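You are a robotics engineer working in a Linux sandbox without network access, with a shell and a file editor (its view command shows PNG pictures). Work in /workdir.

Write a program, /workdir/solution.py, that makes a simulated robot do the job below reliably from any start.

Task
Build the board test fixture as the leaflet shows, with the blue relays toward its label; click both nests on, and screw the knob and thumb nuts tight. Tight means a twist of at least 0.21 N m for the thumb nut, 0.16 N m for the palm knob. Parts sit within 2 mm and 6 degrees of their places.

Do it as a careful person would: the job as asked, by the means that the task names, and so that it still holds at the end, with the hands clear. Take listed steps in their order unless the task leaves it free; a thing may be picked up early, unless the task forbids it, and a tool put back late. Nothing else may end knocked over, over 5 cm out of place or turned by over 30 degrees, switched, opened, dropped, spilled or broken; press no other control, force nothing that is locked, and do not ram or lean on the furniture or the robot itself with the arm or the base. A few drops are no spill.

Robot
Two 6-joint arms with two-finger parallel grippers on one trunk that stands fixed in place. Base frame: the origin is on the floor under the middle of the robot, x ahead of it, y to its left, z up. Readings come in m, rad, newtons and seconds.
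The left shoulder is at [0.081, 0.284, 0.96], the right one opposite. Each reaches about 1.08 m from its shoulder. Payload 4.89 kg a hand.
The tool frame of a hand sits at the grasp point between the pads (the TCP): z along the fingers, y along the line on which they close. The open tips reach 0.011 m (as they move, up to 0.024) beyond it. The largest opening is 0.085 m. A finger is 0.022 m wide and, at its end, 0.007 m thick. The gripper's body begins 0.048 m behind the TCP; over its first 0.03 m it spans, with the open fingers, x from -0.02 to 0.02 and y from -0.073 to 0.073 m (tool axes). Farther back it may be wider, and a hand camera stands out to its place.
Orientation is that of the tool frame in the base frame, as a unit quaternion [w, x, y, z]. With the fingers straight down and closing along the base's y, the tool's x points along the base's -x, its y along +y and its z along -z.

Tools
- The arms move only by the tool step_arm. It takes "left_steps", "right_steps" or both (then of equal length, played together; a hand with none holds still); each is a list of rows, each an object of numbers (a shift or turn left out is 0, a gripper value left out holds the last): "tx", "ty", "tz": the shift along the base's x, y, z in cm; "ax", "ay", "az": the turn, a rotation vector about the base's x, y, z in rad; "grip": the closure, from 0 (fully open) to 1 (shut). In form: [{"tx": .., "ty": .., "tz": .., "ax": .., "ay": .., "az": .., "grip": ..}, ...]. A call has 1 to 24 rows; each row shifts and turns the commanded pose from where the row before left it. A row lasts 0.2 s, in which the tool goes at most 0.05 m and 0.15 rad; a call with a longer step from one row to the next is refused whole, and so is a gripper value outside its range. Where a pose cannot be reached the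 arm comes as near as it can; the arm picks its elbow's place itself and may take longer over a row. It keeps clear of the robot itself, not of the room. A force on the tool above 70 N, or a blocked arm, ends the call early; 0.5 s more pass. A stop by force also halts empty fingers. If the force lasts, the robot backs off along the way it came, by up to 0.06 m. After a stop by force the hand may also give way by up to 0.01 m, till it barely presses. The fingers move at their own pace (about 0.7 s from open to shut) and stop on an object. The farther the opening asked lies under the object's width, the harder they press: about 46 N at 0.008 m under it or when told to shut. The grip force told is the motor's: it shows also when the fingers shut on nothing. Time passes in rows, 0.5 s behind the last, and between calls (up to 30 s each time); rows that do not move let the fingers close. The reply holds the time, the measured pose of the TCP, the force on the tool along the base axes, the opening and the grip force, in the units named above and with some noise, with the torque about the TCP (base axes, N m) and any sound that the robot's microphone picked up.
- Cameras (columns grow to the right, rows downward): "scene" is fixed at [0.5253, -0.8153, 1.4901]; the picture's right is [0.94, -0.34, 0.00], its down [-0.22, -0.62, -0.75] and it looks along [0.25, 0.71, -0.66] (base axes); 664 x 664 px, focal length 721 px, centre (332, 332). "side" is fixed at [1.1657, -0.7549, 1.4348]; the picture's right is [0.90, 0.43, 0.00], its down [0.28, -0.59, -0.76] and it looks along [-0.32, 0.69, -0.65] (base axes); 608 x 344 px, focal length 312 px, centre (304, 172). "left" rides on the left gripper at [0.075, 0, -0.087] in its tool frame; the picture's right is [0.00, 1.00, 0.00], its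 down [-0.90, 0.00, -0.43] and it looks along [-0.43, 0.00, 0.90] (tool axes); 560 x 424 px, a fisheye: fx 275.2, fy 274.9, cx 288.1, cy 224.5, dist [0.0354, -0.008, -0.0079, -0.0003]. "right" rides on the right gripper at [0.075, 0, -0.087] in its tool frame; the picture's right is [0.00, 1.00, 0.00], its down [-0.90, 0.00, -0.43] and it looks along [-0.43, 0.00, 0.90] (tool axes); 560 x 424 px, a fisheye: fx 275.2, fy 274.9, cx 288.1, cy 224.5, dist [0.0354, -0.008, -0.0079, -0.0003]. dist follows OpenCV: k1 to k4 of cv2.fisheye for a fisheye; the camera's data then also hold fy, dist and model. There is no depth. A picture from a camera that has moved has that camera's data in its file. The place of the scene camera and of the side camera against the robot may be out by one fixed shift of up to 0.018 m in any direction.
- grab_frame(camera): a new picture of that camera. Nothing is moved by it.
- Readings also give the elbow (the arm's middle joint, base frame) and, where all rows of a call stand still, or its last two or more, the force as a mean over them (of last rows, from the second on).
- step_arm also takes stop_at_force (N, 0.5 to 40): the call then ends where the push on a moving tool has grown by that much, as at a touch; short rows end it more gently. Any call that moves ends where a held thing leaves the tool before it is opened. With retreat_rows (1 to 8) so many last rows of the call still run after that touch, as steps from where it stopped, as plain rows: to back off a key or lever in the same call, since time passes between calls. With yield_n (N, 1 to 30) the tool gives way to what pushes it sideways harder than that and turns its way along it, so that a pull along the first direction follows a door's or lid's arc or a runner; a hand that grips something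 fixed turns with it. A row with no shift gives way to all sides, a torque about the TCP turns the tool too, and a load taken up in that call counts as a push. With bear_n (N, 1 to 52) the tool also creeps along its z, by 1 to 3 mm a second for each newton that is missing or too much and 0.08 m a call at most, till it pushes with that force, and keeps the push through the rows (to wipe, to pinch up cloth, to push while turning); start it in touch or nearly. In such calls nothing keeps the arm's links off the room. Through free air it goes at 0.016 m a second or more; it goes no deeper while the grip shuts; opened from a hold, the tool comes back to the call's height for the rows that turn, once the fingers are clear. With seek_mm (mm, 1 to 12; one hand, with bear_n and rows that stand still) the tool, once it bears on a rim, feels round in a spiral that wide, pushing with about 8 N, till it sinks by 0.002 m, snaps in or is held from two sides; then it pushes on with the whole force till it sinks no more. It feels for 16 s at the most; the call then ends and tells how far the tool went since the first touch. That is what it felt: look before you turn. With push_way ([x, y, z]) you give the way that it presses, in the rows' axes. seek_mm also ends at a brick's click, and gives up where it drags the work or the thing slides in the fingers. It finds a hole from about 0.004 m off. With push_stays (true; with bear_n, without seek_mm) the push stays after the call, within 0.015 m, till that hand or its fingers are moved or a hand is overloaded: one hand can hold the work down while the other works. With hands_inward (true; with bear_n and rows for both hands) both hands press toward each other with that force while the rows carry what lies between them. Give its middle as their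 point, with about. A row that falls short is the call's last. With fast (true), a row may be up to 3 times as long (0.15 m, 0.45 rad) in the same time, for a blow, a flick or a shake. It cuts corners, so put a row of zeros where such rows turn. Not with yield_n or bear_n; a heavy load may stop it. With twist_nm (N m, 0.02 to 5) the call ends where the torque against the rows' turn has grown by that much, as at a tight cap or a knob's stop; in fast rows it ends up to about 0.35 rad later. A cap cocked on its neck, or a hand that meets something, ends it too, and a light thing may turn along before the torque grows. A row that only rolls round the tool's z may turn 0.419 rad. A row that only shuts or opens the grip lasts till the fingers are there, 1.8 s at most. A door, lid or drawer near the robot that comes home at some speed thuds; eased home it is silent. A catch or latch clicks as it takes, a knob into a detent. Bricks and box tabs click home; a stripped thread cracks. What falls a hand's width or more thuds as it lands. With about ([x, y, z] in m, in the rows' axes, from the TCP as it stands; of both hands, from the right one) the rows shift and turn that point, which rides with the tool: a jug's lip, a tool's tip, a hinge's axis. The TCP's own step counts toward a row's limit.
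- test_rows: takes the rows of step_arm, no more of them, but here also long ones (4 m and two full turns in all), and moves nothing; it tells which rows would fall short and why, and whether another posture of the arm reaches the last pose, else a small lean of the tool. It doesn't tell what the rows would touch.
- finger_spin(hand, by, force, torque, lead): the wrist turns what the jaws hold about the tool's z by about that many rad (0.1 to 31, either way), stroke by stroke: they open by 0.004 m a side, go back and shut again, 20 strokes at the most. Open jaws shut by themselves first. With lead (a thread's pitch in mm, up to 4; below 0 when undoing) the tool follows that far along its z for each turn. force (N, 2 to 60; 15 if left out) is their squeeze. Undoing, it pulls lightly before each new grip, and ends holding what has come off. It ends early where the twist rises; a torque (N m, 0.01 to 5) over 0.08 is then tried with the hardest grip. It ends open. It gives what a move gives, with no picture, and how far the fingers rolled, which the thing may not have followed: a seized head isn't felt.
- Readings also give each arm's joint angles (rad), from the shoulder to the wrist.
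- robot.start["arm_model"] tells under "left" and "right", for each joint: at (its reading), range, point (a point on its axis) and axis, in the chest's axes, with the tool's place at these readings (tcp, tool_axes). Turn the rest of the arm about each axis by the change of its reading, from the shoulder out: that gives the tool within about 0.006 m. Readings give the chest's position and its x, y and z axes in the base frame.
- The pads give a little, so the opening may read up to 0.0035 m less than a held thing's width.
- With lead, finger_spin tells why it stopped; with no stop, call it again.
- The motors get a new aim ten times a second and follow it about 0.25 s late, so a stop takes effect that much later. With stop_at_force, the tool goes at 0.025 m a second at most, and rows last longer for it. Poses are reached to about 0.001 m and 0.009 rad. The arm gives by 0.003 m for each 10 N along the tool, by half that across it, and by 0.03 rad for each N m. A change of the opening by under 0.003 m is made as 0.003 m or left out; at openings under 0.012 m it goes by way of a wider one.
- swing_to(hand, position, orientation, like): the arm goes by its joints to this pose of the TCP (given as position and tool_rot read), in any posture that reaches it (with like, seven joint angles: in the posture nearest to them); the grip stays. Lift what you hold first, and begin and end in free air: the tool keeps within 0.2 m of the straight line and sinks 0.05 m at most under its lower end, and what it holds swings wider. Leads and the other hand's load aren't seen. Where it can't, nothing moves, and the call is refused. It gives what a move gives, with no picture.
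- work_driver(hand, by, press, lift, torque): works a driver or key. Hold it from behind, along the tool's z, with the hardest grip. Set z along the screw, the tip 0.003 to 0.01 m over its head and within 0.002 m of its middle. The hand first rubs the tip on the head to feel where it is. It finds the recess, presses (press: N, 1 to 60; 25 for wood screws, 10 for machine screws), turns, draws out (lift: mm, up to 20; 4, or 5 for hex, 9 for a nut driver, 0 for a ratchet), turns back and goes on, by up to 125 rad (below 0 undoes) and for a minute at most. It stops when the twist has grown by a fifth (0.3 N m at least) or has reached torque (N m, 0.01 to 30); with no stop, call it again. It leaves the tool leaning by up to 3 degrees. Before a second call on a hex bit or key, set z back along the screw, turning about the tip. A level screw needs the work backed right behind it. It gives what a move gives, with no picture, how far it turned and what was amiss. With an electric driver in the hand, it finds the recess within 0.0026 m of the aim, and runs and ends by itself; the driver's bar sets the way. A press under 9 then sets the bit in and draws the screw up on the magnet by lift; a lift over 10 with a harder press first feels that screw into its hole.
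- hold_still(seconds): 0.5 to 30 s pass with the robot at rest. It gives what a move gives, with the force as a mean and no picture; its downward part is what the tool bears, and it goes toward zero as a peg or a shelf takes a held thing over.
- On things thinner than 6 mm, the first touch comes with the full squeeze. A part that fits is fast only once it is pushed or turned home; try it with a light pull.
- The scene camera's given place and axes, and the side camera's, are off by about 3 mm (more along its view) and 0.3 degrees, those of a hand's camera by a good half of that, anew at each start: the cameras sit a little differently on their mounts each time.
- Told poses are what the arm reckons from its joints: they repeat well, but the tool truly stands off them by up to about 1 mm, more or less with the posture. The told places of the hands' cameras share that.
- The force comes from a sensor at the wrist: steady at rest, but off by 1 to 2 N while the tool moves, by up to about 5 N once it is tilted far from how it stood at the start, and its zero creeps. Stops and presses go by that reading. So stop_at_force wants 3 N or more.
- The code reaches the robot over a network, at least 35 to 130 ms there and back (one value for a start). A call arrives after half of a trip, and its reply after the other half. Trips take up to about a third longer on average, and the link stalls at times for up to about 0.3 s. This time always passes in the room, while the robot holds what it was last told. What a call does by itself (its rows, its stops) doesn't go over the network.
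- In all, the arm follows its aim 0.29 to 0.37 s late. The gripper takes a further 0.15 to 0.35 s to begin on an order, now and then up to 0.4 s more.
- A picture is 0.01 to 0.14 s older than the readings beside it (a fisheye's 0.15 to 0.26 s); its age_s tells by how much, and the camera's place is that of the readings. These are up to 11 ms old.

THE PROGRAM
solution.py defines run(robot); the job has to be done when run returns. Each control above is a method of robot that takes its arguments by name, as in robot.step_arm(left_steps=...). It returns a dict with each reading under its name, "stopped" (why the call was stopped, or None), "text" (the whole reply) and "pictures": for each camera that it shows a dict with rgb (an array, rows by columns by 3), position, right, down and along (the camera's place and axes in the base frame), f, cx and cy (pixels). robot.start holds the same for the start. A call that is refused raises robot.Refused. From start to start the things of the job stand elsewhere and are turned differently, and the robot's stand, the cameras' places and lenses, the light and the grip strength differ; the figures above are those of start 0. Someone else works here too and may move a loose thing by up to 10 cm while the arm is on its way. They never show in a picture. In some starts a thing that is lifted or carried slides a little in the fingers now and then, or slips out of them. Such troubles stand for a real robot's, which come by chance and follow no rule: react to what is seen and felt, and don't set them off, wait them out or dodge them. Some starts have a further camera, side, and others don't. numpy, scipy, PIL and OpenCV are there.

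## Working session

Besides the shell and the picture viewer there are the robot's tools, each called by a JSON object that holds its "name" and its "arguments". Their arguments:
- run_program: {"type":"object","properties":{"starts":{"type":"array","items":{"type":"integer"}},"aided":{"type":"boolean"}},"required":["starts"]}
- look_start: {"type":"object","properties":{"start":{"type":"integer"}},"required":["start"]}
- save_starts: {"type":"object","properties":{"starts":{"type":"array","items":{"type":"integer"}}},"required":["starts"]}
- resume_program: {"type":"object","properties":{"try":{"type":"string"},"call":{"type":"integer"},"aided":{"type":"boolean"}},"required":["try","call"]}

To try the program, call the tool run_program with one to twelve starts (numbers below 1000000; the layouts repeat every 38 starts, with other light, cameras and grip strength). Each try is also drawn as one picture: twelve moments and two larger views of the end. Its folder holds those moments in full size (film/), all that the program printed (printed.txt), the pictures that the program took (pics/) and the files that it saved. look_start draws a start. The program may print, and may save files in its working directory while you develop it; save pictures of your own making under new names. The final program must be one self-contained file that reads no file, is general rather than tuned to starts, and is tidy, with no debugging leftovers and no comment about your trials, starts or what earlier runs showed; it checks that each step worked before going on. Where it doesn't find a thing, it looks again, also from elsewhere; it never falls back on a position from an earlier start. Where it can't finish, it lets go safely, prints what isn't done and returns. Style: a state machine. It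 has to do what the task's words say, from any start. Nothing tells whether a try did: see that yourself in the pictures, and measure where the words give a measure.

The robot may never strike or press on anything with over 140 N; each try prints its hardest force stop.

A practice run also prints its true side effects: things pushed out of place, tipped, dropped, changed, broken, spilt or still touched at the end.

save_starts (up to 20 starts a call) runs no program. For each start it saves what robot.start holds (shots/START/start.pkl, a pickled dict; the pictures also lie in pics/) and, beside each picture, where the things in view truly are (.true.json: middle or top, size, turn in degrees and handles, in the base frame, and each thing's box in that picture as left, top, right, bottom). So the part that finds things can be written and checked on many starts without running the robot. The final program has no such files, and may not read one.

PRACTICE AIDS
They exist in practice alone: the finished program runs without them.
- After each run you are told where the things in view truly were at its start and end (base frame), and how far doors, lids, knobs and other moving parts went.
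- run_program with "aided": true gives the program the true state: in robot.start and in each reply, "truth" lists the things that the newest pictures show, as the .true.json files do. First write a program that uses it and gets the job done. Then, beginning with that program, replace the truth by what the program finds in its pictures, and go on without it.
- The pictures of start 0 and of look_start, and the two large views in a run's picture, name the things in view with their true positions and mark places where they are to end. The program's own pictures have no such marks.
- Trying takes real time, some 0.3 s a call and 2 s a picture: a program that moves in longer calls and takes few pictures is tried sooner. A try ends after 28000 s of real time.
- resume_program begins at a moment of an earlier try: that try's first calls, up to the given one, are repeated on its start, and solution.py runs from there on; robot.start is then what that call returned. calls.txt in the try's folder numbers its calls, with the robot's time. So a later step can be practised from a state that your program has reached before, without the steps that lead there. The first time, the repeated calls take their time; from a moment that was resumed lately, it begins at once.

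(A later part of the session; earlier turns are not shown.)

```bash
cd /workdir && cat src/d_world.py
```

```text
# ---------------------------------------------------------------- finding things

PLAUSIBLE, CERTAIN = 0.5, 0.65
STANDING = leeway((20, 20, 8), (0.1, 0.1, 30))


def ranked(options):
    """Tuples in the order of their first item, the greatest first."""
    return sorted(options, key=lambda option: -option[0])


def best(options):
    return next(iter(ranked(options)), (0, None))


def paint_at(views, name, points):
    """How much points in space look like a paint, on average over the views that show them."""
    total, weights = np.zeros(points.shape[:-1]), 0.05
    for view in views:
        weight = view.shows(points) * (0.4 / np.linalg.norm(points - view.eye, axis=-1)) ** 2
        total += weight * sample(view.paint(name), view.project(points)) / 255
        weights = weights + weight
    return total / weights


def best_views(views, point, count=3):
    """The sharpest views of a point, from different sides."""
    chosen = []
    for view in sorted(views, key=lambda view: -view.scale(point)):
        if view.shows(point) and all(unit(view.eye - point) @ unit(other.eye - point) < 0.995 for other in chosen):
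            chosen.append(view)
    return chosen[:count]


def silhouette_scores(kind, attitudes, middles, view, others):
    """How well each attitude, with its middle at each of some points, covers the kind's paints in a view."""
    shape, typical = kind.shape, middles[len(middles) // 2]
    zoom = 13 / (shape.radius * view.scale(typical))
    pixels = np.clip(view.project(middles), -30, view.size + 30)
    corner = pixels.min(0) - 16 / zoom
    cells = np.rint((pixels - corner) * zoom).astype(int) - 16
    known = view.drawn(others, lambda paint: 1 + (paint in kind.paints))
    trust = view.open * np.where(known == 1, 0.3, 1)
    layers = [trust * (view.paint(name) * (known < 2) / 255 - 0.35) for name in kind.paints]
    image = cv2.GaussianBlur(np.dstack(layers).astype(np.float32), (0, 0), 0.4 / zoom)
    image = cv2.warpAffine(image, zoom * np.c_[np.eye(2), -corner], tuple(cells.max(0) + 33))
    scores = []
    for attitude in attitudes:
        pose = shift(typical) @ attitude @ shift(-shape.middle)
        stencil = view.drawn([(shape, pose)], lambda paint: [float(paint == name) for name in kind.paints],
                             view.project(typical) - 16 / zoom, zoom, np.zeros((33, 33, len(layers)), np.float32))
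        scores.append(cv2.matchTemplate(image, stencil, cv2.TM_CCORR)[cells[:, 1], cells[:, 0]])
    return np.array(scores) / 13 ** 2


def at_rest(shape, pose, others):
    """Whether a body could lie like this: borne up round its middle and not sunk into anything."""
    points = apply(pose, np.vstack([cloud(shape).mean(0), cloud(shape)]))
    distance = distance_to(others, points)
    borne = np.float32((points - points[0])[distance < 2.5 * MM, :2] / MM)
    return (len(borne) > 0 and np.mean(distance < -2 * MM) < 0.4 and points[:, 2].min() > BENCH - 4 * MM
            and cv2.pointPolygonTest(cv2.convexHull(borne), (0, 0), True) > -2.5)


def credibility(shape, pose, views, others):
    """The match, lessened for a pose that is not at rest, and for a colourless part against a confusing ground."""
    score = match(shape, pose, views, others) * (1 if shape.radius > 0.1 or at_rest(shape, pose, others) else 0.75)
    if shape.solids[0].paint in ("white", "black"):
        middle = apply(pose, shape.middle)
        grounds = [first_hits(others, view.eye, unit(middle - view.eye)[None])[1] for view in views]
        score *= 1 - 0.25 * np.isin(grounds, ("", "metal", "orange"), invert=True).mean()
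    return score + 0.05 * (pose[2, 2] > 0.9999)


def settle(kind, pose, views, others):
    """Fits a rough pose, by preference as standing flat, and tells how credible it is."""
    shape, search = kind.shape, 2 * MM + 0.12 * kind.shape.radius
    poses = [fit(shape, pose, views, FREE, search, others)] if kind.grips else []
    if abs(pose[2, 2]) > 0.999:
        poses.append(fit(shape, pose, views, STANDING if kind.grips else LEVEL, search, others))
        clearance = apply(poses[-1], shape.corners)[:, 2].min() - BENCH
        if kind.grips and clearance < 4 * MM:
            poses[-1] = fit(shape, shift(-clearance * Z) @ poses[-1], views, LEVEL, search / 2, others)
    return best((credibility(shape, pose, views, others), pose) for pose in poses)


def locate(kind, point, sight, views, others):
    """The best match and pose of a kind of thing that was sighted along a line through a point."""
    shape, attitudes = kind.shape, kind.attitudes()
    rests = np.array([BENCH - apply(attitude, shape.corners - shape.middle)[:, 2].min() for attitude in attitudes])
    if kind.grips:
        heights = np.arange(max(rests.min(), point[2] - 0.02), point[2] + 0.026, min(shape.radius / 8, 4 * MM))
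    else:
        rests = np.full(len(rests), BENCH + shape.middle[2])
        heights = rests[:1]
    aside = np.linspace(-0.7, 0.7, 15) * shape.radius
    offsets = grid(heights - point[2], aside, aside)
    middles = point + offsets @ [sight / sight[2], X, Y]
    scores = np.mean([silhouette_scores(kind, attitudes, middles, view, others) for view in views], 0)
    floating = middles[:, 2] - rests[:, None]
    scores -= 9 * (floating < -3 * MM) + 0.02 * (floating > 3 * MM)
    merit = scores.max(1)
    best_by_tip = {tuple(attitudes[k][2].round(2)): k for k in np.argsort(merit)}
    poses = [shift(middles[scores[k].argmax()]) @ attitudes[k] @ shift(-shape.middle)
             for k in {*best_by_tip.values(), *np.argsort(-merit)[:3]}
             if merit[k] > max(0.03, (0.75 if k else 0.4) * merit.max())]
    score, pose = best(settle(kind, pose, views, others) for pose in poses)
    slides = np.arange(-3, 4) * 0.012 if kind.long and 0 < score < 0.72 else ()
    return best([(score, pose), *(settle(kind, pose @ shift(X * slide), views, others) for slide in slides)])


def locate_by_outline(kind, bench, views, others):
    """The best match and pose of a flat thing that only its edges tell from the bench."""
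    xs, ys = np.arange(-720, 721, 3) * MM, np.arange(-580, 241, 3) * MM
    across, along = (np.arange(-32, 33) * 3 * MM,) * 2
    trials = []
    for level in (0, 0.012, 0.02):
        spots = apply(bench, grid(xs, ys, [level + 8 * MM])).reshape(len(xs), len(ys), 3)
        edge, paint = (paint_at(views, name, spots) for name in ("edge", kind.paints[0]))
        image = np.float32(np.dstack([edge, paint * (1 - edge)]))
        for yaw in np.arange(0, 180, 4) * DEG:
            own = np.abs(grid(across, along) @ turn(Z * yaw)[:2, :2])
            outside = (own - kind.shape.corners.max(0)[:2]).max(1).reshape(65, 65)
            rim, face = np.abs(outside) < 2.5 * MM, outside < -6 * MM
            scores = cv2.matchTemplate(image, np.float32(np.dstack([rim / rim.sum(), face / face.sum()])), cv2.TM_CCORR)
            _, score, _, (column, row) = cv2.minMaxLoc(scores)
            trials.append((score, bench @ shift((xs[row + 32], ys[column + 32], level)) @ turn(Z * yaw)))
    return best(settle(kind, pose, best_views(views, pose[:3, 3]), others) for _, pose in ranked(trials)[:6])


def seen_in_hand(kind, hold, view, others):
    """The pose of a held part in the tool's axes: as expected, unless it has plainly sunk or shifted."""
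    shape, expected, options = kind.shape, view.tool @ hold, [(0.42, hold)]
    axes = aligned(view.tool, Z, -Z)[:3, :3]
    for doubt, slide, tilt, search in ((0, (0.7, 0.3, 0.6), 1.2, 2.5), (0.1, (1, 0.3, 5), 2, 6), (0.18, (6, 0.3, 6), 12, 8)):
        prior = leeway(slide, (0.3, tilt, 0.5), axes)
        pose = fit(shape, expected, [view], prior, search * MM, others)
        score, surprise = match(shape, pose, [view], others), gap(expected, pose) @ prior @ gap(expected, pose)
        options.append((score - doubt - 0.02 * min(surprise, 10), inverse(view.tool) @ pose))
        if score > 0.58 and surprise < 3:
            break
    return best(options)[1]


def find_leaflet(views):
    """The pose of the leaflet, which also gives the lie of the bench."""
    across, up = grid(np.linspace(-0.19, 0.19, 9), (0.025, 0.08, 0.15)).T
    face = np.c_[across, up * np.cos(60 * DEG), up * np.sin(60 * DEG)]
    around = np.vstack([grid(np.linspace(-0.19, 0.19, 9), [-0.03], [0]), face[:3] - 0.06 * X, face[-3:] + 0.06 * X])
    centre, span = np.array([0.95, -0.15, -95 * DEG]), np.array([0.35, 0.65, 56 * DEG])
    for counts in ((29, 27, 15), (11, 11, 11)):
        trials = centre + span * grid(*(np.linspace(-1, 1, count) for count in counts))
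        poses = np.array([shift((x, y, BENCH)) @ turn(Z * yaw) for x, y, yaw in trials])
        inside, outside = (paint_at(views, "print", apply(poses, points)).mean(1) for points in (face, around))
        centre, span = trials[np.argmax(inside - 0.7 * outside)], span / 8
    return fit(LEAFLET, poses[np.argmax(inside - 0.7 * outside)], views, LEVEL, 25 * MM)


def find_cartons(views, leaflet):
    """Generous boxes round the cardboard cartons along the back of the bench."""
    xs, ys = np.arange(-660, 661, 6), np.arange(-150, 241, 6)
    seen = paint_at(views, "card", apply(leaflet, grid(xs, ys, [45]) * MM).reshape(len(xs), len(ys), 3)) > 0.45
    solid = cv2.morphologyEx(seen.astype(np.uint8), cv2.MORPH_OPEN, np.ones((4, 4)))
    return [(Shape([box("card", 6 * rows + 24, 6 * columns + 24, 0, 70, (xs[row] + 3 * rows, ys[column] + 3 * columns))]),
             leaflet) for column, row, columns, rows, _ in cv2.connectedComponentsWithStats(solid)[2][1:]]


@dataclass(eq=False)
class Thing:
    kind: Kind
    pose: np.ndarray
    score: float
    sharpness: float

    @property
    def middle(self):
        return apply(self.pose, self.kind.shape.middle)


class World:
    """What stands on the bench, as far as the pictures have shown it."""

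    def __init__(self):
        self.leaflet, self.scenery, self.things = None, [], []
        self.fixture, self.fitted = FIXTURE, []

    def all(self, kind):
        return sorted((thing for thing in self.things if thing.kind is kind), key=lambda thing: -thing.score)

    @property
    def base(self):
        return next(iter(self.all(self.fixture)), None)

    @property
    def due(self):
        """The kind of part that goes on next."""
        return next((kind for kind in STEPS if self.free_seats(kind)), None)

    def bodies(self, *without):
        return [(thing.kind.shape, thing.pose) for thing in self.things if thing not in without] + self.scenery

    def sure_bodies(self, kind):
        """All bodies but the doubtful finds of a kind."""
        return self.bodies(*(thing for thing in self.all(kind) if thing.score <= CERTAIN))

    def free_seats(self, kind):
        return [seat for seat in kind.seats()
                if not any(done is kind and np.allclose(pose[:2, 3], seat[:2, 3]) for done, pose in self.fitted)]

    def assemble(self, fitted):
        """Notes which parts, each with its seat, the fixture now has."""
        base, self.fitted = self.base, fitted
        shape = joined([(BASE, frame()), *((kind.shape, seat) for kind, seat in fitted)])
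        self.fixture = Kind("base", shape, ("slate", "white", "orange"), 1)
        if base:
            base.kind = self.fixture

    def forget(self, thing):
        self.things = [other for other in self.things if other is not thing]

    def on_fixture(self, part):
        points = apply(inverse(self.base.pose) @ part.pose, cloud(part.kind.shape))
        return (np.abs(points[:, :2]) < (0.098, 0.053)).all(1).any()

    def sits(self, kind, seat, views, least):
        """Whether views show a fitted part in its seat, rather than missing, raised or askew."""
        shape, base = kind.shape, self.base.pose
        others = [(BASE, base), *((done.shape, base @ place) for done, place in self.fitted if place is not seat),
                  *self.bodies(self.base)]
        snug, loose = leeway((0.5, 0.5, 0.7 + kind.rest), (1, 1, 4)), leeway((3, 3, 4), (6, 6, 8))
        score = match(shape, fit(shape, base @ seat, views, snug, 3 * MM, others), views, others)
        rivals = [fit(shape, raised(base @ seat, height * MM), views, loose, 4 * MM, others) for height in (0, 6, 12)]
        if len(views) > 1 and score < CERTAIN:
            rivals.append(locate(kind, apply(base @ seat, shape.middle), -Z, views, others)[1])
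        return score > least and all(kind.seated(base @ seat, pose) or match(shape, pose, views, others) < score + 0.1
                                     for pose in rivals if pose is not None)

    def on_bench(self, point):
        across, back, _ = apply(inverse(self.leaflet), point)
        return abs(across) < 0.66 and -0.52 < back < 0.2

    def seat_under(self, part):
        """The free seat that a part stands on or just over, turned as the part is; else None."""
        kind, pose = part.kind, inverse(self.base.pose) @ part.kind.ends(part.pose)[0]
        seats = [seat @ spin for seat in self.free_seats(kind) for spin in kind.spins() if kind.seated(seat @ spin, pose)]
        return min(seats, key=lambda seat: abs(gap(seat, pose)[5]), default=None)

    def update(self, views, wanted, focus=None):
        """Checks known things against new views, then looks for wanted kinds, and for any part near a focus."""
        before = list(self.things)
        for thing in before:
            self.review(thing, views)
        wanted = [self.fixture, *wanted, *(thing.kind for thing in before if thing not in self.things)]
        for kind in (self.fixture, *map(KINDS.get, PLAINEST_FIRST)):
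            metal = kind.paints[0] == "metal"
            if kind in wanted and self.lacks(kind):
                if metal:
                    self.accept(kind, *locate_by_outline(kind, self.leaflet, views, self.sure_bodies(kind)), views)
                else:
                    self.notice(kind, views, lambda point: self.lacks(kind))
                self.try_seats(kind, views)
            elif focus is not None and kind.grips and not metal and self.free_seats(kind):
                self.notice(kind, views, lambda point: np.linalg.norm((point - focus)[:2]) < 0.06)
        for thing in [thing for thing in self.things if thing not in before and thing.score < CERTAIN]:
            self.review(thing, views)

    def try_seats(self, kind, views):
        """Looks whether a missing part of the step in hand has fallen into a seat."""
        for seat in self.free_seats(kind) if self.base and kind is self.due else ():
            self.try_pose(kind, raised(self.base.pose @ seat, kind.rest * MM), views)

    def try_pose(self, kind, pose, views):
        """Looks whether a missing part lies about as a pose has it."""
        clearest = best_views(views, apply(pose, kind.shape.middle))
        if len(clearest) > 1 and self.lacks(kind):
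            self.accept(kind, *settle(kind, pose, clearest, self.sure_bodies(kind)), clearest)

    def lacks(self, kind):
        return sum(thing.score > CERTAIN for thing in self.all(kind)) < len(self.free_seats(kind))

    def review(self, thing, views):
        kind, views = thing.kind, best_views(views, thing.middle)
        if len(views) > 1 and views[0].scale(thing.middle) > min(0.9 * thing.sharpness, 1100):
            others = self.bodies(thing)
            lying = kind.grips and abs(thing.pose[2, 2]) < 0.999
            thing.pose = fit(kind.shape, thing.pose, views, FREE if lying else LEVEL, 4 * MM, others)
            thing.score = credibility(kind.shape, thing.pose, views, others)
            thing.sharpness = views[0].scale(thing.middle)
            if thing.score < PLAUSIBLE * (0.7 if kind is self.fixture else 1):
                self.forget(thing)

    def sightings(self, kind, views):
        """Patches of the kind's paint and size, as points in space with their views, sharpest first."""
        found, shape, paint = [], kind.shape, kind.paints[0]
        alike = (paint, "print", "card")
        bodies = [body for body in self.sure_bodies(kind) if any(solid.paint in alike for solid in body[0].solids)]
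        for view in views:
            claimed = view.drawn(bodies, lambda other: int(other in alike))
            mask = (view.paint(paint) > 110) & view.open & (cv2.dilate(claimed, np.ones((5, 5))) == 0)
            thin = np.ones((int(0.2 * shape.radius * view.focal[0] / (view.eye[2] - BENCH + 0.1)) + 1,) * 2)
            _, labels, stats, middles = cv2.connectedComponentsWithStats(
                cv2.morphologyEx(np.uint8(mask), cv2.MORPH_OPEN, thin))
            points = view.at_height(middles, BENCH + min(shape.middle[2], 0.02))
            for label, point in enumerate(points[1:], 1):
                size = stats[label, 4] / (view.scale(point) * shape.radius) ** 2
                if 0.15 < size < 10 and view.scale(point) > 560 and self.on_bench(point):
                    if kind.grips and self.base:
                        patch = np.argwhere(labels == label)[::stats[label, 4] // 20 + 1, ::-1]
                        point = self.perch(kind, patch, point, view, views)
                    found.append((point, view))
        return sorted(found, key=lambda sighting: -sighting[1].scale(sighting[0]))

    def perch(self, kind, patch, point, view, views):
        """Where a patch of pixels lies: at a point on the bench, or nearer if other views put it on the fixture."""
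        heights = point[2] + np.arange(0, 0.11, 5 * MM)
        points = view.at_height(view.project(point), heights[:, None])
        borne = distance_to([(self.fixture.shape, self.base.pose)], points) < min(kind.shape.radius, 0.021)
        others = [other for other in best_views(views, point, 4) if other is not view]
        if not borne[4:].any() or not others:
            return point
        agreement = paint_at(others, kind.paints[0], view.at_height(patch, heights[:, None, None])).mean(1)
        return points[np.argmax(np.where(borne, agreement, -1) - heights)]

    def notice(self, kind, views, worth_a_try):
        tried = [thing.middle for thing in self.all(kind) if thing.score > CERTAIN]
        for point, view in self.sightings(kind, views):
            sight, clearest = unit(point - view.eye), best_views(views, point)
            fresh = all(np.linalg.norm(np.cross(other - point, sight)) > 0.5 * kind.shape.radius for other in tried)
            if fresh and len(clearest) > 1 and worth_a_try(point):
                self.accept(kind, *locate(kind, point, sight, clearest, self.sure_bodies(kind)), clearest)
                tried += [point, *(thing.middle for thing in self.all(kind) if thing.score > CERTAIN)]

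    def accept(self, kind, score, pose, views):
        """Takes in a find, in place of poorer finds of its kind on the same spot."""
        if score > (PLAUSIBLE if self.lacks(kind) else CERTAIN):
            new = Thing(kind, pose, score, max(view.scale(pose[:3, 3]) for view in views))
            rivals = [old for old in self.all(kind) if np.linalg.norm(old.middle - new.middle) < 0.5 * kind.shape.radius]
            if all(old.score < score for old in rivals):
                self.things = [thing for thing in self.things if thing not in rivals] + [new]
        if not self.lacks(kind):
            self.things = [thing for thing in self.things if thing.kind is not kind or thing.score > CERTAIN]
```

```bash
cd /workdir && cat src/b1_hand.py src/b2_parts.py src/b3_kinds.py src/e_arms.py src/f_space.py
```

```text
# ---------------------------------------------------------------- the gripper's shape

OPEN = 0.0852


def tip_length(width):
    """How far the finger tips reach beyond the TCP at an opening."""
    return np.sqrt(0.0575 ** 2 - (width / 2 - 0.0057) ** 2) - 0.0334


def gripper_link(side, joints, half_width):
    """A flat piece of a finger, drawn round joints given as the tool's y, z and a radius."""
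    corners = [(side * (y + r * np.cos(a)), z + r * np.sin(a))
               for y, z, r in joints for a in np.arange(8) * np.pi / 4]
    outline = cv2.convexHull(np.array(corners, np.float32))[:, 0]
    return Solid([[(x, y, z) for y, z in outline] for x in (-half_width, half_width)], UNTRACKED)


def hand_shape(width):
    return hand_shape_mm(round(width / MM, 1))


@lru_cache(64)
def hand_shape_mm(opening):
    half, tip = opening / 2, tip_length(opening * MM) / MM
    swing = np.arcsin((half - 5.7) / 57.5) - 0.57
    pivot, knuckle, heel = (13.2, -77.9, 6.5), (half + 7.5, tip - 44.5, 6.2), (half + 25.5, tip - 51, 5.2)
    crank = (30.6 + 31.8 * np.cos(swing), -84 - 31.8 * np.sin(swing), 6)
    solids = [Solid([rectangle(70, 84, -90), rectangle(40, 66, -57), rectangle(30, 46, -52)], UNTRACKED)]
    for side in (1, -1):
        pad = [rectangle(length, 6.6, tip - back, (0, side * (half + 3.4)))
               for back, length in ((37.4, 22), (3.4, 22), (0, 16))]
        solids += [Solid(pad, "black"),
                   gripper_link(side, [(half + 8.5, tip - 18, 3), (half + 9.5, tip - 44, 3)], 7.5),
                   gripper_link(side, [knuckle, heel], 13.5),
                   gripper_link(side, [knuckle, pivot], 19.5),
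                   gripper_link(side, [heel, crank], 13.5)]
    return Shape(solids, spacing=1.5 * MM, creases=False)


# ---------------------------------------------------------------- the parts' shapes, in mm

POSTS = ((74, 0), (-74, 0))
PEGS = ((31, 0), (-31, 0))
WINDOWS = ((26, 0), (-26, 0))
CORNERS = ((52, 19), (52, -19), (-52, 19), (-52, -19))

BASE = Shape([box("slate", 190, 100, 3, 17), box("white", 110, 11, 17, 17.2, (0, -41)),
              *(lathe("metal", [(17, 10), (84, 10), (85, 8.4)], at) for at in POSTS),
              *(lathe("metal", [(85, 7.4), (103, 7.4)], at) for at in POSTS),
              *(lathe("brass", [(17, 8), (20, 8)], at) for at in PEGS),
              *(lathe("brass", [(20, 4), (26, 3)], at, 8) for at in PEGS)],
             [circle(6.5, 17, at) for at in CORNERS])
BOARD = Shape([box("green", 76, 44, 0, 1.6), box("orange", 40, 9, 1.6, 12, (0, 15.5)),
               *(box("blue", 15, 19.4, 1.6, 16.6, (x, -9)) for x in (10, -10))],
              [circle(4.6, 1.6, at) for at in PEGS])
PILLAR = Shape([lathe("brass", [(7, 13.86), (33, 13.86)], sides=6),
                lathe("brass", [(0, 3.8), (2, 6), (7, 6)], sides=12),
                lathe("brass", [(33, 6), (38, 6), (40, 3.8)], sides=12)])
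PROBE_PLATE = Shape([box("orange", 170, 58, 0, 8)],
                    [*(circle(10.6, 8, at) for at in POSTS), *(circle(6.7, 8, at) for at in CORNERS),
                     *(rectangle(14.4, 20.4, 8, at) for at in WINDOWS)])
BLOCK = Shape([box("beige", 20, 28, 10, 17), box("beige", 14, 20, 0, 10)])
NEST = Shape(hollow_box("blue", 40, 54, 0, 8, 20.7, 28.8) + hollow_box("blue", 40, 54, 8, 10.7, 25.7, 45.7))
SLEEVE = Shape([lathe("red", [(0, 20), (30, 20)])], [circle(10.6, 30)])
PRESS_PLATE = Shape([box("metal", 170, 40, 0, 8), lathe("metal", [(8, 6), (19, 6)])],
                    [*(circle(10.6, 8, at) for at in POSTS), *(circle(7.4, 8, at) for at in WINDOWS)])
PIN = Shape([lathe("white", [(22, 14), (31.1, 14), (32, 12.2)]), lathe("white", [(0, 4), (5, 7), (22, 7)], sides=12)])
KNOB = Shape([lathe("green", [(19, 30), (28.4, 30), (31.4, 22), (32.4, 10)], sides=12),
              lathe("green", [(0, 15), (19, 15)])])
NUT = Shape([lathe("black", [(4.5, 28), (14.6, 28)], sides=12), lathe("black", [(0, 16), (4.5, 16)])],
            [circle(8.4, 14.6)])

RACK = Shape([box("cream", 200, 100, 0, 19)])
TRAY = Shape([box("cream", 150, 252, 0, 5.5, (0, -94)), box("cream", 48, 24, 5.5, 16, (0, -181.5)),
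              *(box("cream", 10, 154, 5.5, 20, (x, -45)) for x in (42, -42))])
LEAFLET = Shape([Solid([rectangle(420, 180, 0, (0, 90)), rectangle(420, 6, 258, (0, 152))], "print")])


# ---------------------------------------------------------------- what is known of each kind of thing

ROUND = 24


class Grip:
    """Two opposite faces of a part, and how far below their middle the finger tips go; given in mm."""

    def __init__(self, middle, axis, width, breadth, height, depth):
        self.middle, self.axis, self.width, self.depth = np.multiply(middle, MM), axis, width * MM, depth * MM
        steps = np.linspace(-0.5, 0.5, 9) * MM
        up = Y if axis is Z else Z
        self.face = self.middle + grid(steps * breadth, steps * height) @ [np.cross(axis, up), up]


@dataclass(eq=False)
class Kind:
    """A kind of thing and its seats in the base's axes, in mm.

    Counted up from its seat, a part meets it at lead_in, stands at rest until it is pushed or
    turned home, and may be let go at drop to slide the remaining way.
    """
    name: str
    shape: Shape
    paints: tuple
    symmetry: int
    places: tuple = ((0, 0),)
    level: float = 0
    lead_in: float = 0
    rest: float = 0
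    drop: float = 0
    grips: tuple = ()
    reversible: bool = False
    clicks: bool = False
    twist: float = 0

    def seats(self):
        return [shift(np.array([*place, self.level]) * MM) for place in self.places]

    def spins(self):
        return [turn(Z * 2 * np.pi * k / self.symmetry) for k in range(self.symmetry)]

    def ends(self, pose):
        """A pose and, if either end may be up, the same with the ends swapped."""
        swapped = pose @ shift(self.shape.middle) @ turn(Y * np.pi) @ shift(-self.shape.middle)
        return [end for end in (pose, swapped) if end[2, 2] > -0.3] if self.reversible else [pose]

    def seated(self, seat, pose):
        """Whether a pose is on a seat, or as near to it as such a part stands before it is driven home."""
        spin = 8 if self.symmetry != ROUND else 181
        return (np.abs(gap(seat, pose)) < np.r_[np.array([2, 2, 2 + 1.5 * self.rest]) * MM, np.array([6, 6, spin]) * DEG]).all()

    @property
    def long(self):
        return bool(self.grips) and self.shape.radius > 0.06

    def attitudes(self):
        """The ways in which such a thing may lie, upright ones first."""
        if not self.grips:
            tips = [0 * X]
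        elif self.long:
            tips = [0 * X, 30 * X, 60 * X, 85 * X, 25 * Y]
        elif self.symmetry == ROUND:
            tips = [Y * angle for angle in (0, 25, 60, 90, 110, 180)[:4 if self.reversible else 6]]
        else:
            tips = [angle * axis for angle in (35, 80, 140) for axis in (X, Y, -X, -Y)[:4 // self.symmetry]]
            tips = [0 * X, 180 * X, *tips]
        return [turn(Z * yaw * DEG) @ turn(tip * DEG) for tip in tips
                for yaw in range(0, 360 if tip.sum() % 180 else 360 // self.symmetry, 15)]


def plate_grips(width):
    return (*(Grip((x, 0, 4), Y, width, 16, 8, 8) for x in (0, 20, -20, 42, -42)),
            *(Grip((x, width / 2 - 5, 4), Z, 8, 16, 10, 9) for x in (0, 42, -42)))


FIXTURE = Kind("base", BASE, ("slate", "white"), 1)
PARTS_RACK = Kind("rack", RACK, ("cream",), 2)
PLATE_TRAY = Kind("tray", TRAY, ("cream",), 1)
STEPS = (
    Kind("relay board", BOARD, ("green", "blue", "orange"), 1, level=20, lead_in=7,
         grips=(Grip((0, -8, 11), X, 35, 14, 11, 6.5), Grip((0, 0.65, 8), Y, 38.7, 16, 7, 4),
                Grip((0, 0, 0.8), X, 76, 16, 1.6, 4))),
    Kind("pillar", PILLAR, ("brass",), ROUND, CORNERS, level=10, lead_in=7, reversible=True,
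         grips=(Grip((0, 0, 26), Y, 13, 2, 14, 7.5), Grip((0, 0, 20), Z, 40, 4, 4, 9))),
    Kind("probe plate", PROBE_PLATE, ("orange",), 2, level=43, lead_in=60,
         grips=plate_grips(58)),
    Kind("probe block", BLOCK, ("beige",), 2, WINDOWS, level=41, lead_in=10, drop=3,
         grips=(Grip((0, 0, 14.5), X, 20, 12, 5, 3.5), Grip((0, 0, 14.5), Y, 28, 12, 5, 3.5),
                Grip((0, 0, 8.5), Z, 17, 12, 16, 9))),
    Kind("nest", NEST, ("blue",), 2, WINDOWS, level=51.3, lead_in=8, rest=1.8, clicks=True,
         grips=(Grip((0, 0, 6.5), Y, 54, 14, 8, 4.5), Grip((0, 0, 6.5), X, 40, 14, 8, 4.5),
                Grip((15, 0, 5.35), Z, 10.7, 8, 14, 9), Grip((0, 22, 5.35), Z, 10.7, 14, 8, 9))),
    Kind("sleeve", SLEEVE, ("red",), ROUND, POSTS, level=51, lead_in=52, drop=10, reversible=True,
         grips=(Grip((0, 0, 22), Y, 20, 2, 14, 8), Grip((0, 0, 15), Z, 30, 16, 16, 9))),
    Kind("press plate", PRESS_PLATE, ("metal",), 2, level=81, lead_in=22,
         grips=plate_grips(40)),
    Kind("presser pin", PIN, ("white",), ROUND, WINDOWS, level=67, lead_in=22, drop=10,
         grips=(Grip((0, 0, 27.5), Y, 14, 2, 7, 4.5), Grip((0, 0, 16), Z, 32, 4, 4, 9))),
    Kind("palm knob", KNOB, ("green",), ROUND, level=89, lead_in=11, rest=6.5, twist=0.16,
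         grips=(Grip((0, 0, 24), Y, 29.5, 4, 9, 7), Grip((0, 0, 16.2), Z, 32.4, 10, 10, 9))),
    Kind("thumb nut", NUT, ("black",), ROUND, POSTS, level=89, lead_in=14, rest=7.3, twist=0.21,
         grips=(Grip((0, 0, 10), Y, 27.5, 4, 9, 7), Grip((0, 0, 7.3), Z, 14.6, 14, 14, 9))),
)
KINDS = {kind.shape: kind for kind in (FIXTURE, PARTS_RACK, PLATE_TRAY, *STEPS)}
PLAINEST_FIRST = (PROBE_PLATE, PRESS_PLATE, RACK, TRAY, BOARD, NEST, KNOB, SLEEVE, BLOCK, PILLAR, NUT, PIN)


# ---------------------------------------------------------------- arms

DOWN = frame(np.diag([-1.0, 1.0, -1.0]))
SIDE = {"left": 1, "right": -1}
OTHER = {"left": "right", "right": "left"}
ARM_AXIS = {hand: np.array([0.06, 0.42 * SIDE[hand], 0.96]) for hand in HANDS}
ARM_LENGTH, ARM_OFFSET, WRIST_LINK, TOOL_LINK = 0.816, 0.134, 0.1, 0.242
ROLL_LIMIT = 2.9


class Posture:
    """How an arm stands for one tool pose or a stack of them."""

    def __init__(self, hand, tools):
        pointing, back = tools[..., :3, 2], -tools[..., :3, 0]
        self.wrist = tools[..., :3, 3] - TOOL_LINK * pointing
        out = self.wrist - ARM_AXIS[hand]
        radius = np.maximum(np.hypot(out[..., 0], out[..., 1]), 0.14)
        self.azimuth = np.arctan2(out[..., 1], out[..., 0]) + SIDE[hand] * np.arcsin(ARM_OFFSET / radius)
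        leftward = np.stack([-np.sin(self.azimuth), np.cos(self.azimuth), 0 * radius], -1)
        ahead = unit(np.cross(pointing, leftward))
        self.bend = self.wrist - WRIST_LINK * ahead
        self.forearm = self.bend + SIDE[hand] * ARM_OFFSET * leftward
        span = np.linalg.norm(self.forearm - ARM_AXIS[hand], axis=-1)
        self.slack = np.minimum(ARM_LENGTH - span, np.minimum(span - 0.14, radius - 0.27))
        self.roll = np.arctan2(-(np.cross(ahead, back) * pointing).sum(-1), (ahead * back).sum(-1))


def tool_pose(at, heading=0.0, lean=(0, 0, 0)):
    return shift(at) @ turn(lean) @ turn(Z * heading) @ DOWN


def tool_coordinates(hand, tool):
    """Position, heading as wound up in the wrist, and lean of a tool pose."""
    upright = aligned(tool, Z, -Z)
    posture = Posture(hand, tool)
    wound = posture.azimuth + posture.roll
    heading = np.arctan2(-upright[1, 0], -upright[0, 0])
    heading = wound + (heading - wound + np.pi) % (2 * np.pi) - np.pi
    return np.r_[tool[:3, 3], heading, gap(upright, tool)[3:]]


def between(hand, start, goal, stride=0.045):
    """Poses from one to another in steps that fit a row and keep the wrist in its range."""
    a, b = tool_coordinates(hand, start), tool_coordinates(hand, goal)
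    turning = np.hypot(b[3] - a[3], np.linalg.norm(b[4:] - a[4:])) + 0.4 * np.linalg.norm(b[4:] - a[4:])
    count = int(max(np.linalg.norm(b[:3] - a[:3]) / stride, turning / 0.148)) + 1
    return [tool_pose(c[:3], c[3], c[4:]) for c in np.linspace(a, b, count + 1)[1:]]


def within_reach(hand, tool):
    """Draws a pose in toward the shoulder until the arm reaches it."""
    for _ in range(4):
        lacking = 0.006 - Posture(hand, tool).slack
        inward = (ARM_AXIS[hand] - tool[:3, 3]) * (1, 1, 0)
        if lacking > 0:
            tool = shift(unit(inward) * lacking * np.sign(np.linalg.norm(inward) - 0.55)) @ tool
    return tool


class Arms:
    """The robot's controls in terms of tool poses."""

    def __init__(self, robot):
        self.robot, self.reading, self.clicks = robot, robot.start, 0
        self.aim = {hand: self.tool(hand) for hand in HANDS}
        self.told_mounts, self.mount_errors, self.casts = ({hand: [] for hand in HANDS} for _ in range(3))

    def tool(self, hand):
        rot = Rotation.from_quat(np.roll(self.reading[hand + "_tool_rot"], -1)).as_matrix()
        return frame(rot, self.reading[hand + "_position"])

    def width(self, hand):
        return self.reading[hand + "_gripper_width"]

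    def torque(self, hand):
        return np.array(self.reading[hand + "_wrist_torque"])

    def call(self, control, **arguments):
        """Runs a control and tells why it stopped early, if it did."""
        self.reading = getattr(self.robot, control)(**arguments)
        self.clicks += "snap" in str(self.reading.get("heard"))
        for hand in HANDS:
            off = gap(self.aim[hand], self.tool(hand))
            strayed = np.linalg.norm(off[:3]) > 1.5 * MM or np.linalg.norm(off[3:]) > 1.5 * DEG
            self.aim[hand] = nudged(self.aim[hand], off if strayed else 0.5 * off)
        return self.reading["stopped"]

    def path(self, hand, goals, stride=0.045):
        corners = [self.aim[hand], *goals]
        return [pose for a, b in zip(corners, corners[1:]) for pose in between(hand, a, b, stride)]

    def play(self, paths, **options):
        """Moves the hands through lists of poses, a row for each."""
        pace = 3 if options.get("fast") else 1
        for first in range(0, max(map(len, paths.values())), 24):
            count = min(24, max(map(len, paths.values())) - first)
            steps = {hand + "_steps": [self._row(hand, path[min(first + k, len(path) - 1)], pace) for k in range(count)]
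                     for hand, path in paths.items()}
            stopped = self.call("step_arm", **steps, **options)
            if stopped:
                return stopped
        return None

    def _row(self, hand, pose, pace):
        step = gap(self.aim[hand], pose)
        step /= max(1, np.linalg.norm(step[:3]) / pace / 0.0499, np.linalg.norm(step[3:]) / pace / 0.1499)
        self.aim[hand] = nudged(self.aim[hand], step)
        return dict(zip(("tx", "ty", "tz", "ax", "ay", "az"), map(float, step * (100, 100, 100, 1, 1, 1))))

    def move(self, hand, *goals, stride=0.045, **options):
        path = self.path(hand, goals, stride)
        return self.play({hand: path + path[-1:] * 2}, **options)

    def bear(self, hand, force, **options):
        """Pushes straight down on the spot."""
        rows = {hand + "_steps": [{"tz": 0.0}] * 4}
        return self.call("step_arm", **rows, bear_n=force, push_way=[0, 0, -1], **options)

    def jaws(self, hand, width):
        return self.call("step_arm", **{hand + "_steps": [{"grip": float(np.clip(1 - width / OPEN, 0, 1))}]})

    def look(self, hand, load=()):
        """Takes a picture; the first ones also calibrate the camera by the finger pads and the bench."""
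        picture = self.robot.grab_frame(camera=hand)["pictures"][hand]
        axes = np.column_stack([picture[name] for name in ("right", "down", "along")])
        told = frame(Rotation.from_matrix(axes).as_matrix(), picture["position"])
        self.told_mounts[hand].append(gap(MOUNT, inverse(self.tool(hand)) @ told))
        tool = told @ inverse(nudged(MOUNT, np.median(self.told_mounts[hand], axis=0)))
        if self.width(hand) > OPEN - MM and len(self.casts[hand]) < 15:
            raw = View(hand, picture, tool, MOUNT, self.width(hand))
            pads = fit(*raw.riders[0], [raw], leeway((3, 3, 3), (0.01, 0.01, 0.01)), 6 * MM)
            self.mount_errors[hand].append((inverse(tool) @ pads)[:3, 3])
            self.casts[hand].append(raw.cast)
        return self.develop(hand, picture, tool, self.width(hand), load)

    def develop(self, hand, picture, tool, width, load=()):
        mount = shift(-np.median(self.mount_errors[hand], axis=0)) @ MOUNT
        return View(hand, picture, tool, mount, width, np.median(self.casts[hand], axis=0), load)


# ---------------------------------------------------------------- keeping clear

MAP_CORNER, MAP_SIZE = np.array([0.0, -1.2]), np.array([1440, 2040])
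PARKED = {"left": tool_pose((0.36, 0.29, 1.12)), "right": tool_pose((0.33, -0.6, 1.12), -0.9)}
TRUNK_FRONT = np.array([1, 0, 0, -0.1])


class Space:
    """A map of heights over the bench, in cells of a millimetre, and the walls round it."""

    def __init__(self, world, *without):
        self.height, self.grown = np.full(MAP_SIZE, BENCH, np.float32), {}
        self.walls = [TRUNK_FRONT]
        bodies = world.bodies(*without)
        if world.leaflet is not None:
            self.walls += [wall @ inverse(world.leaflet) for wall in np.array([[1, 0, 0, 0.64], [0, -1, 0, 0.22]])]
            bodies += [(LEAFLET, world.leaflet @ shift((side * 6 * MM, -8 * MM, 0))) for side in (1, -1)]
        for shape, pose in bodies:
            for solid in shape.solids:
                self._add(solid, pose)

    def _add(self, solid, pose):
        cells = self._cells(apply(pose, solid.corners))
        spots = grid(*(np.arange(low, high + 1) for low, high in zip(cells.min(0), cells.max(0))))
        above = np.c_[MAP_CORNER + spots * MM, np.full(len(spots), 2)]
        top = 2 - solid.entry(apply(inverse(pose), above), -pose[2, :3])
        self.height[tuple(spots.T)] = np.maximum(self.height[tuple(spots.T)], top)

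    @staticmethod
    def _cells(points):
        return np.clip(np.rint((points[..., :2] - MAP_CORNER) / MM).astype(int), 0, MAP_SIZE - 1)

    def under(self, points, margin):
        """The greatest height within so many mm of each point."""
        coarse = max(1, margin // 5)
        if margin not in self.grown:
            pooled = cv2.dilate(self.height, np.ones((coarse, coarse)), anchor=(0, 0))[::coarse, ::coarse]
            disc = cv2.getStructuringElement(cv2.MORPH_ELLIPSE, (2 * (margin // coarse) + 1,) * 2)
            self.grown[margin] = cv2.dilate(pooled, disc)
        cells = self._cells(points) // coarse
        return self.grown[margin][cells[..., 0], cells[..., 1]]

    def lift(self, points, margin):
        """How far some points must rise to lie over everything within the margin."""
        return (self.under(points, margin) - points[..., 2]).max(-1)

    def strain(self, hand, tools):
        """How awkward tool poses are for an arm; infinite where it cannot or must not take them."""
        arm = Posture(hand, tools)
        housings = np.stack([arm.wrist, arm.bend, (arm.bend + arm.forearm) / 2, arm.forearm], -2)
        bulk = np.concatenate([housings, apply(tools, np.array([[0, 0, -0.15], [0.04, 0, -0.135]]))], -2)
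        room = np.min([bulk @ wall[:3] + wall[3] for wall in self.walls], (0, -1)) - 0.06
        links = np.concatenate([bulk, 0.75 * housings + 0.25 * ARM_AXIS[hand]], -2)
        idle = np.min([np.linalg.norm((links - place)[..., :2], axis=-1).min(-1) - radius for place, radius in
                       ((PARKED[OTHER[hand]][:3, 3], 0.18), (ARM_AXIS[OTHER[hand]], 0.33))], 0)
        lean = np.arccos(np.clip(-tools[..., 2, 2], -1, 1))
        allowed = ((arm.slack > 5 * MM) & (np.abs(arm.roll) < ROLL_LIMIT) & (room > 0.012) & (idle > 0)
                   & (lean < 56 * DEG) & (self.lift(bulk, 60) < -0.06))
        cost = ((lean / 0.5) ** 2 + 0.5 * lean + 0.04 * arm.roll ** 2 + np.maximum(-tools[..., 2, 0], 0)
                + ramp(arm.slack, 0.03, 0) + ramp(room, 0.06, 0) + ramp(np.abs(arm.roll), 2.6, ROLL_LIMIT))
        return np.where(allowed, cost, np.inf)

    def viewpoint(self, hands, target, offset, earlier):
        """A hand and a tool pose that see a target at an offset in the tool's axes, and unlike earlier views."""
        options = []
        for hand in hands:
            outward = np.arctan2(*(target - ARM_AXIS[hand])[1::-1])
            tools = np.array([tool_pose(target, outward + heading, turn(Z * (outward + way))[:3, 1] * -lean)
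                              for lean, way, heading in grid((0, 12, 24, 36, 48), (0, 50, -50), (0, 40, -40)) * DEG])
            tools = tools @ shift(-np.asarray(offset))
            lift = np.maximum(self.lift(apply(tools, cloud(hand_shape(OPEN), 0.02)), 25) + 0.02, 0)
            tools[:, 2, 3] += lift
            to_eye = unit((tools @ MOUNT)[:, :3, 3] - target)
            sight = target + to_eye[:, None] * np.arange(0.035, 0.15, 0.005)[:, None]
            cost = 0.4 * self.strain(hand, tools) + 12 * lift + (self.lift(sight, 5) > 0)
            cost += sum(3 * ramp(np.linalg.norm(to_eye - unit(view.eye - target), axis=1), 0.3, 0.1) for view in earlier)
            options += zip(cost + np.linalg.norm(target - ARM_AXIS[hand]), [hand] * len(tools), tools)
        cost, hand, tool = min(options, key=lambda option: option[0])
        return (hand, tool) if np.isfinite(cost) else None

    def route(self, hand, start, goal, outline):
        """Poses from over one pose to over another that keep an outline, in the tool's axes, well clear."""
        tools = np.array([start, *between(hand, start, goal, 0.04)])
        points = apply(tools, outline)
        lift = np.maximum(self.lift(points, 25) + 0.018, BENCH + 0.06 - points[..., 2].min(1))
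        needed = np.pad(tools[:, 2, 3] + np.maximum(lift, 0), 1, "edge")
        needed = np.maximum(needed[1:-1], np.minimum(np.maximum(needed[2:], needed[:-2]), (tools[:, 2, 3] + lift).max()))
        tools[:, 2, 3] = np.minimum(np.maximum.accumulate(needed), np.maximum.accumulate(needed[::-1])[::-1])
        return [within_reach(hand, tool) for tool in tools]
```

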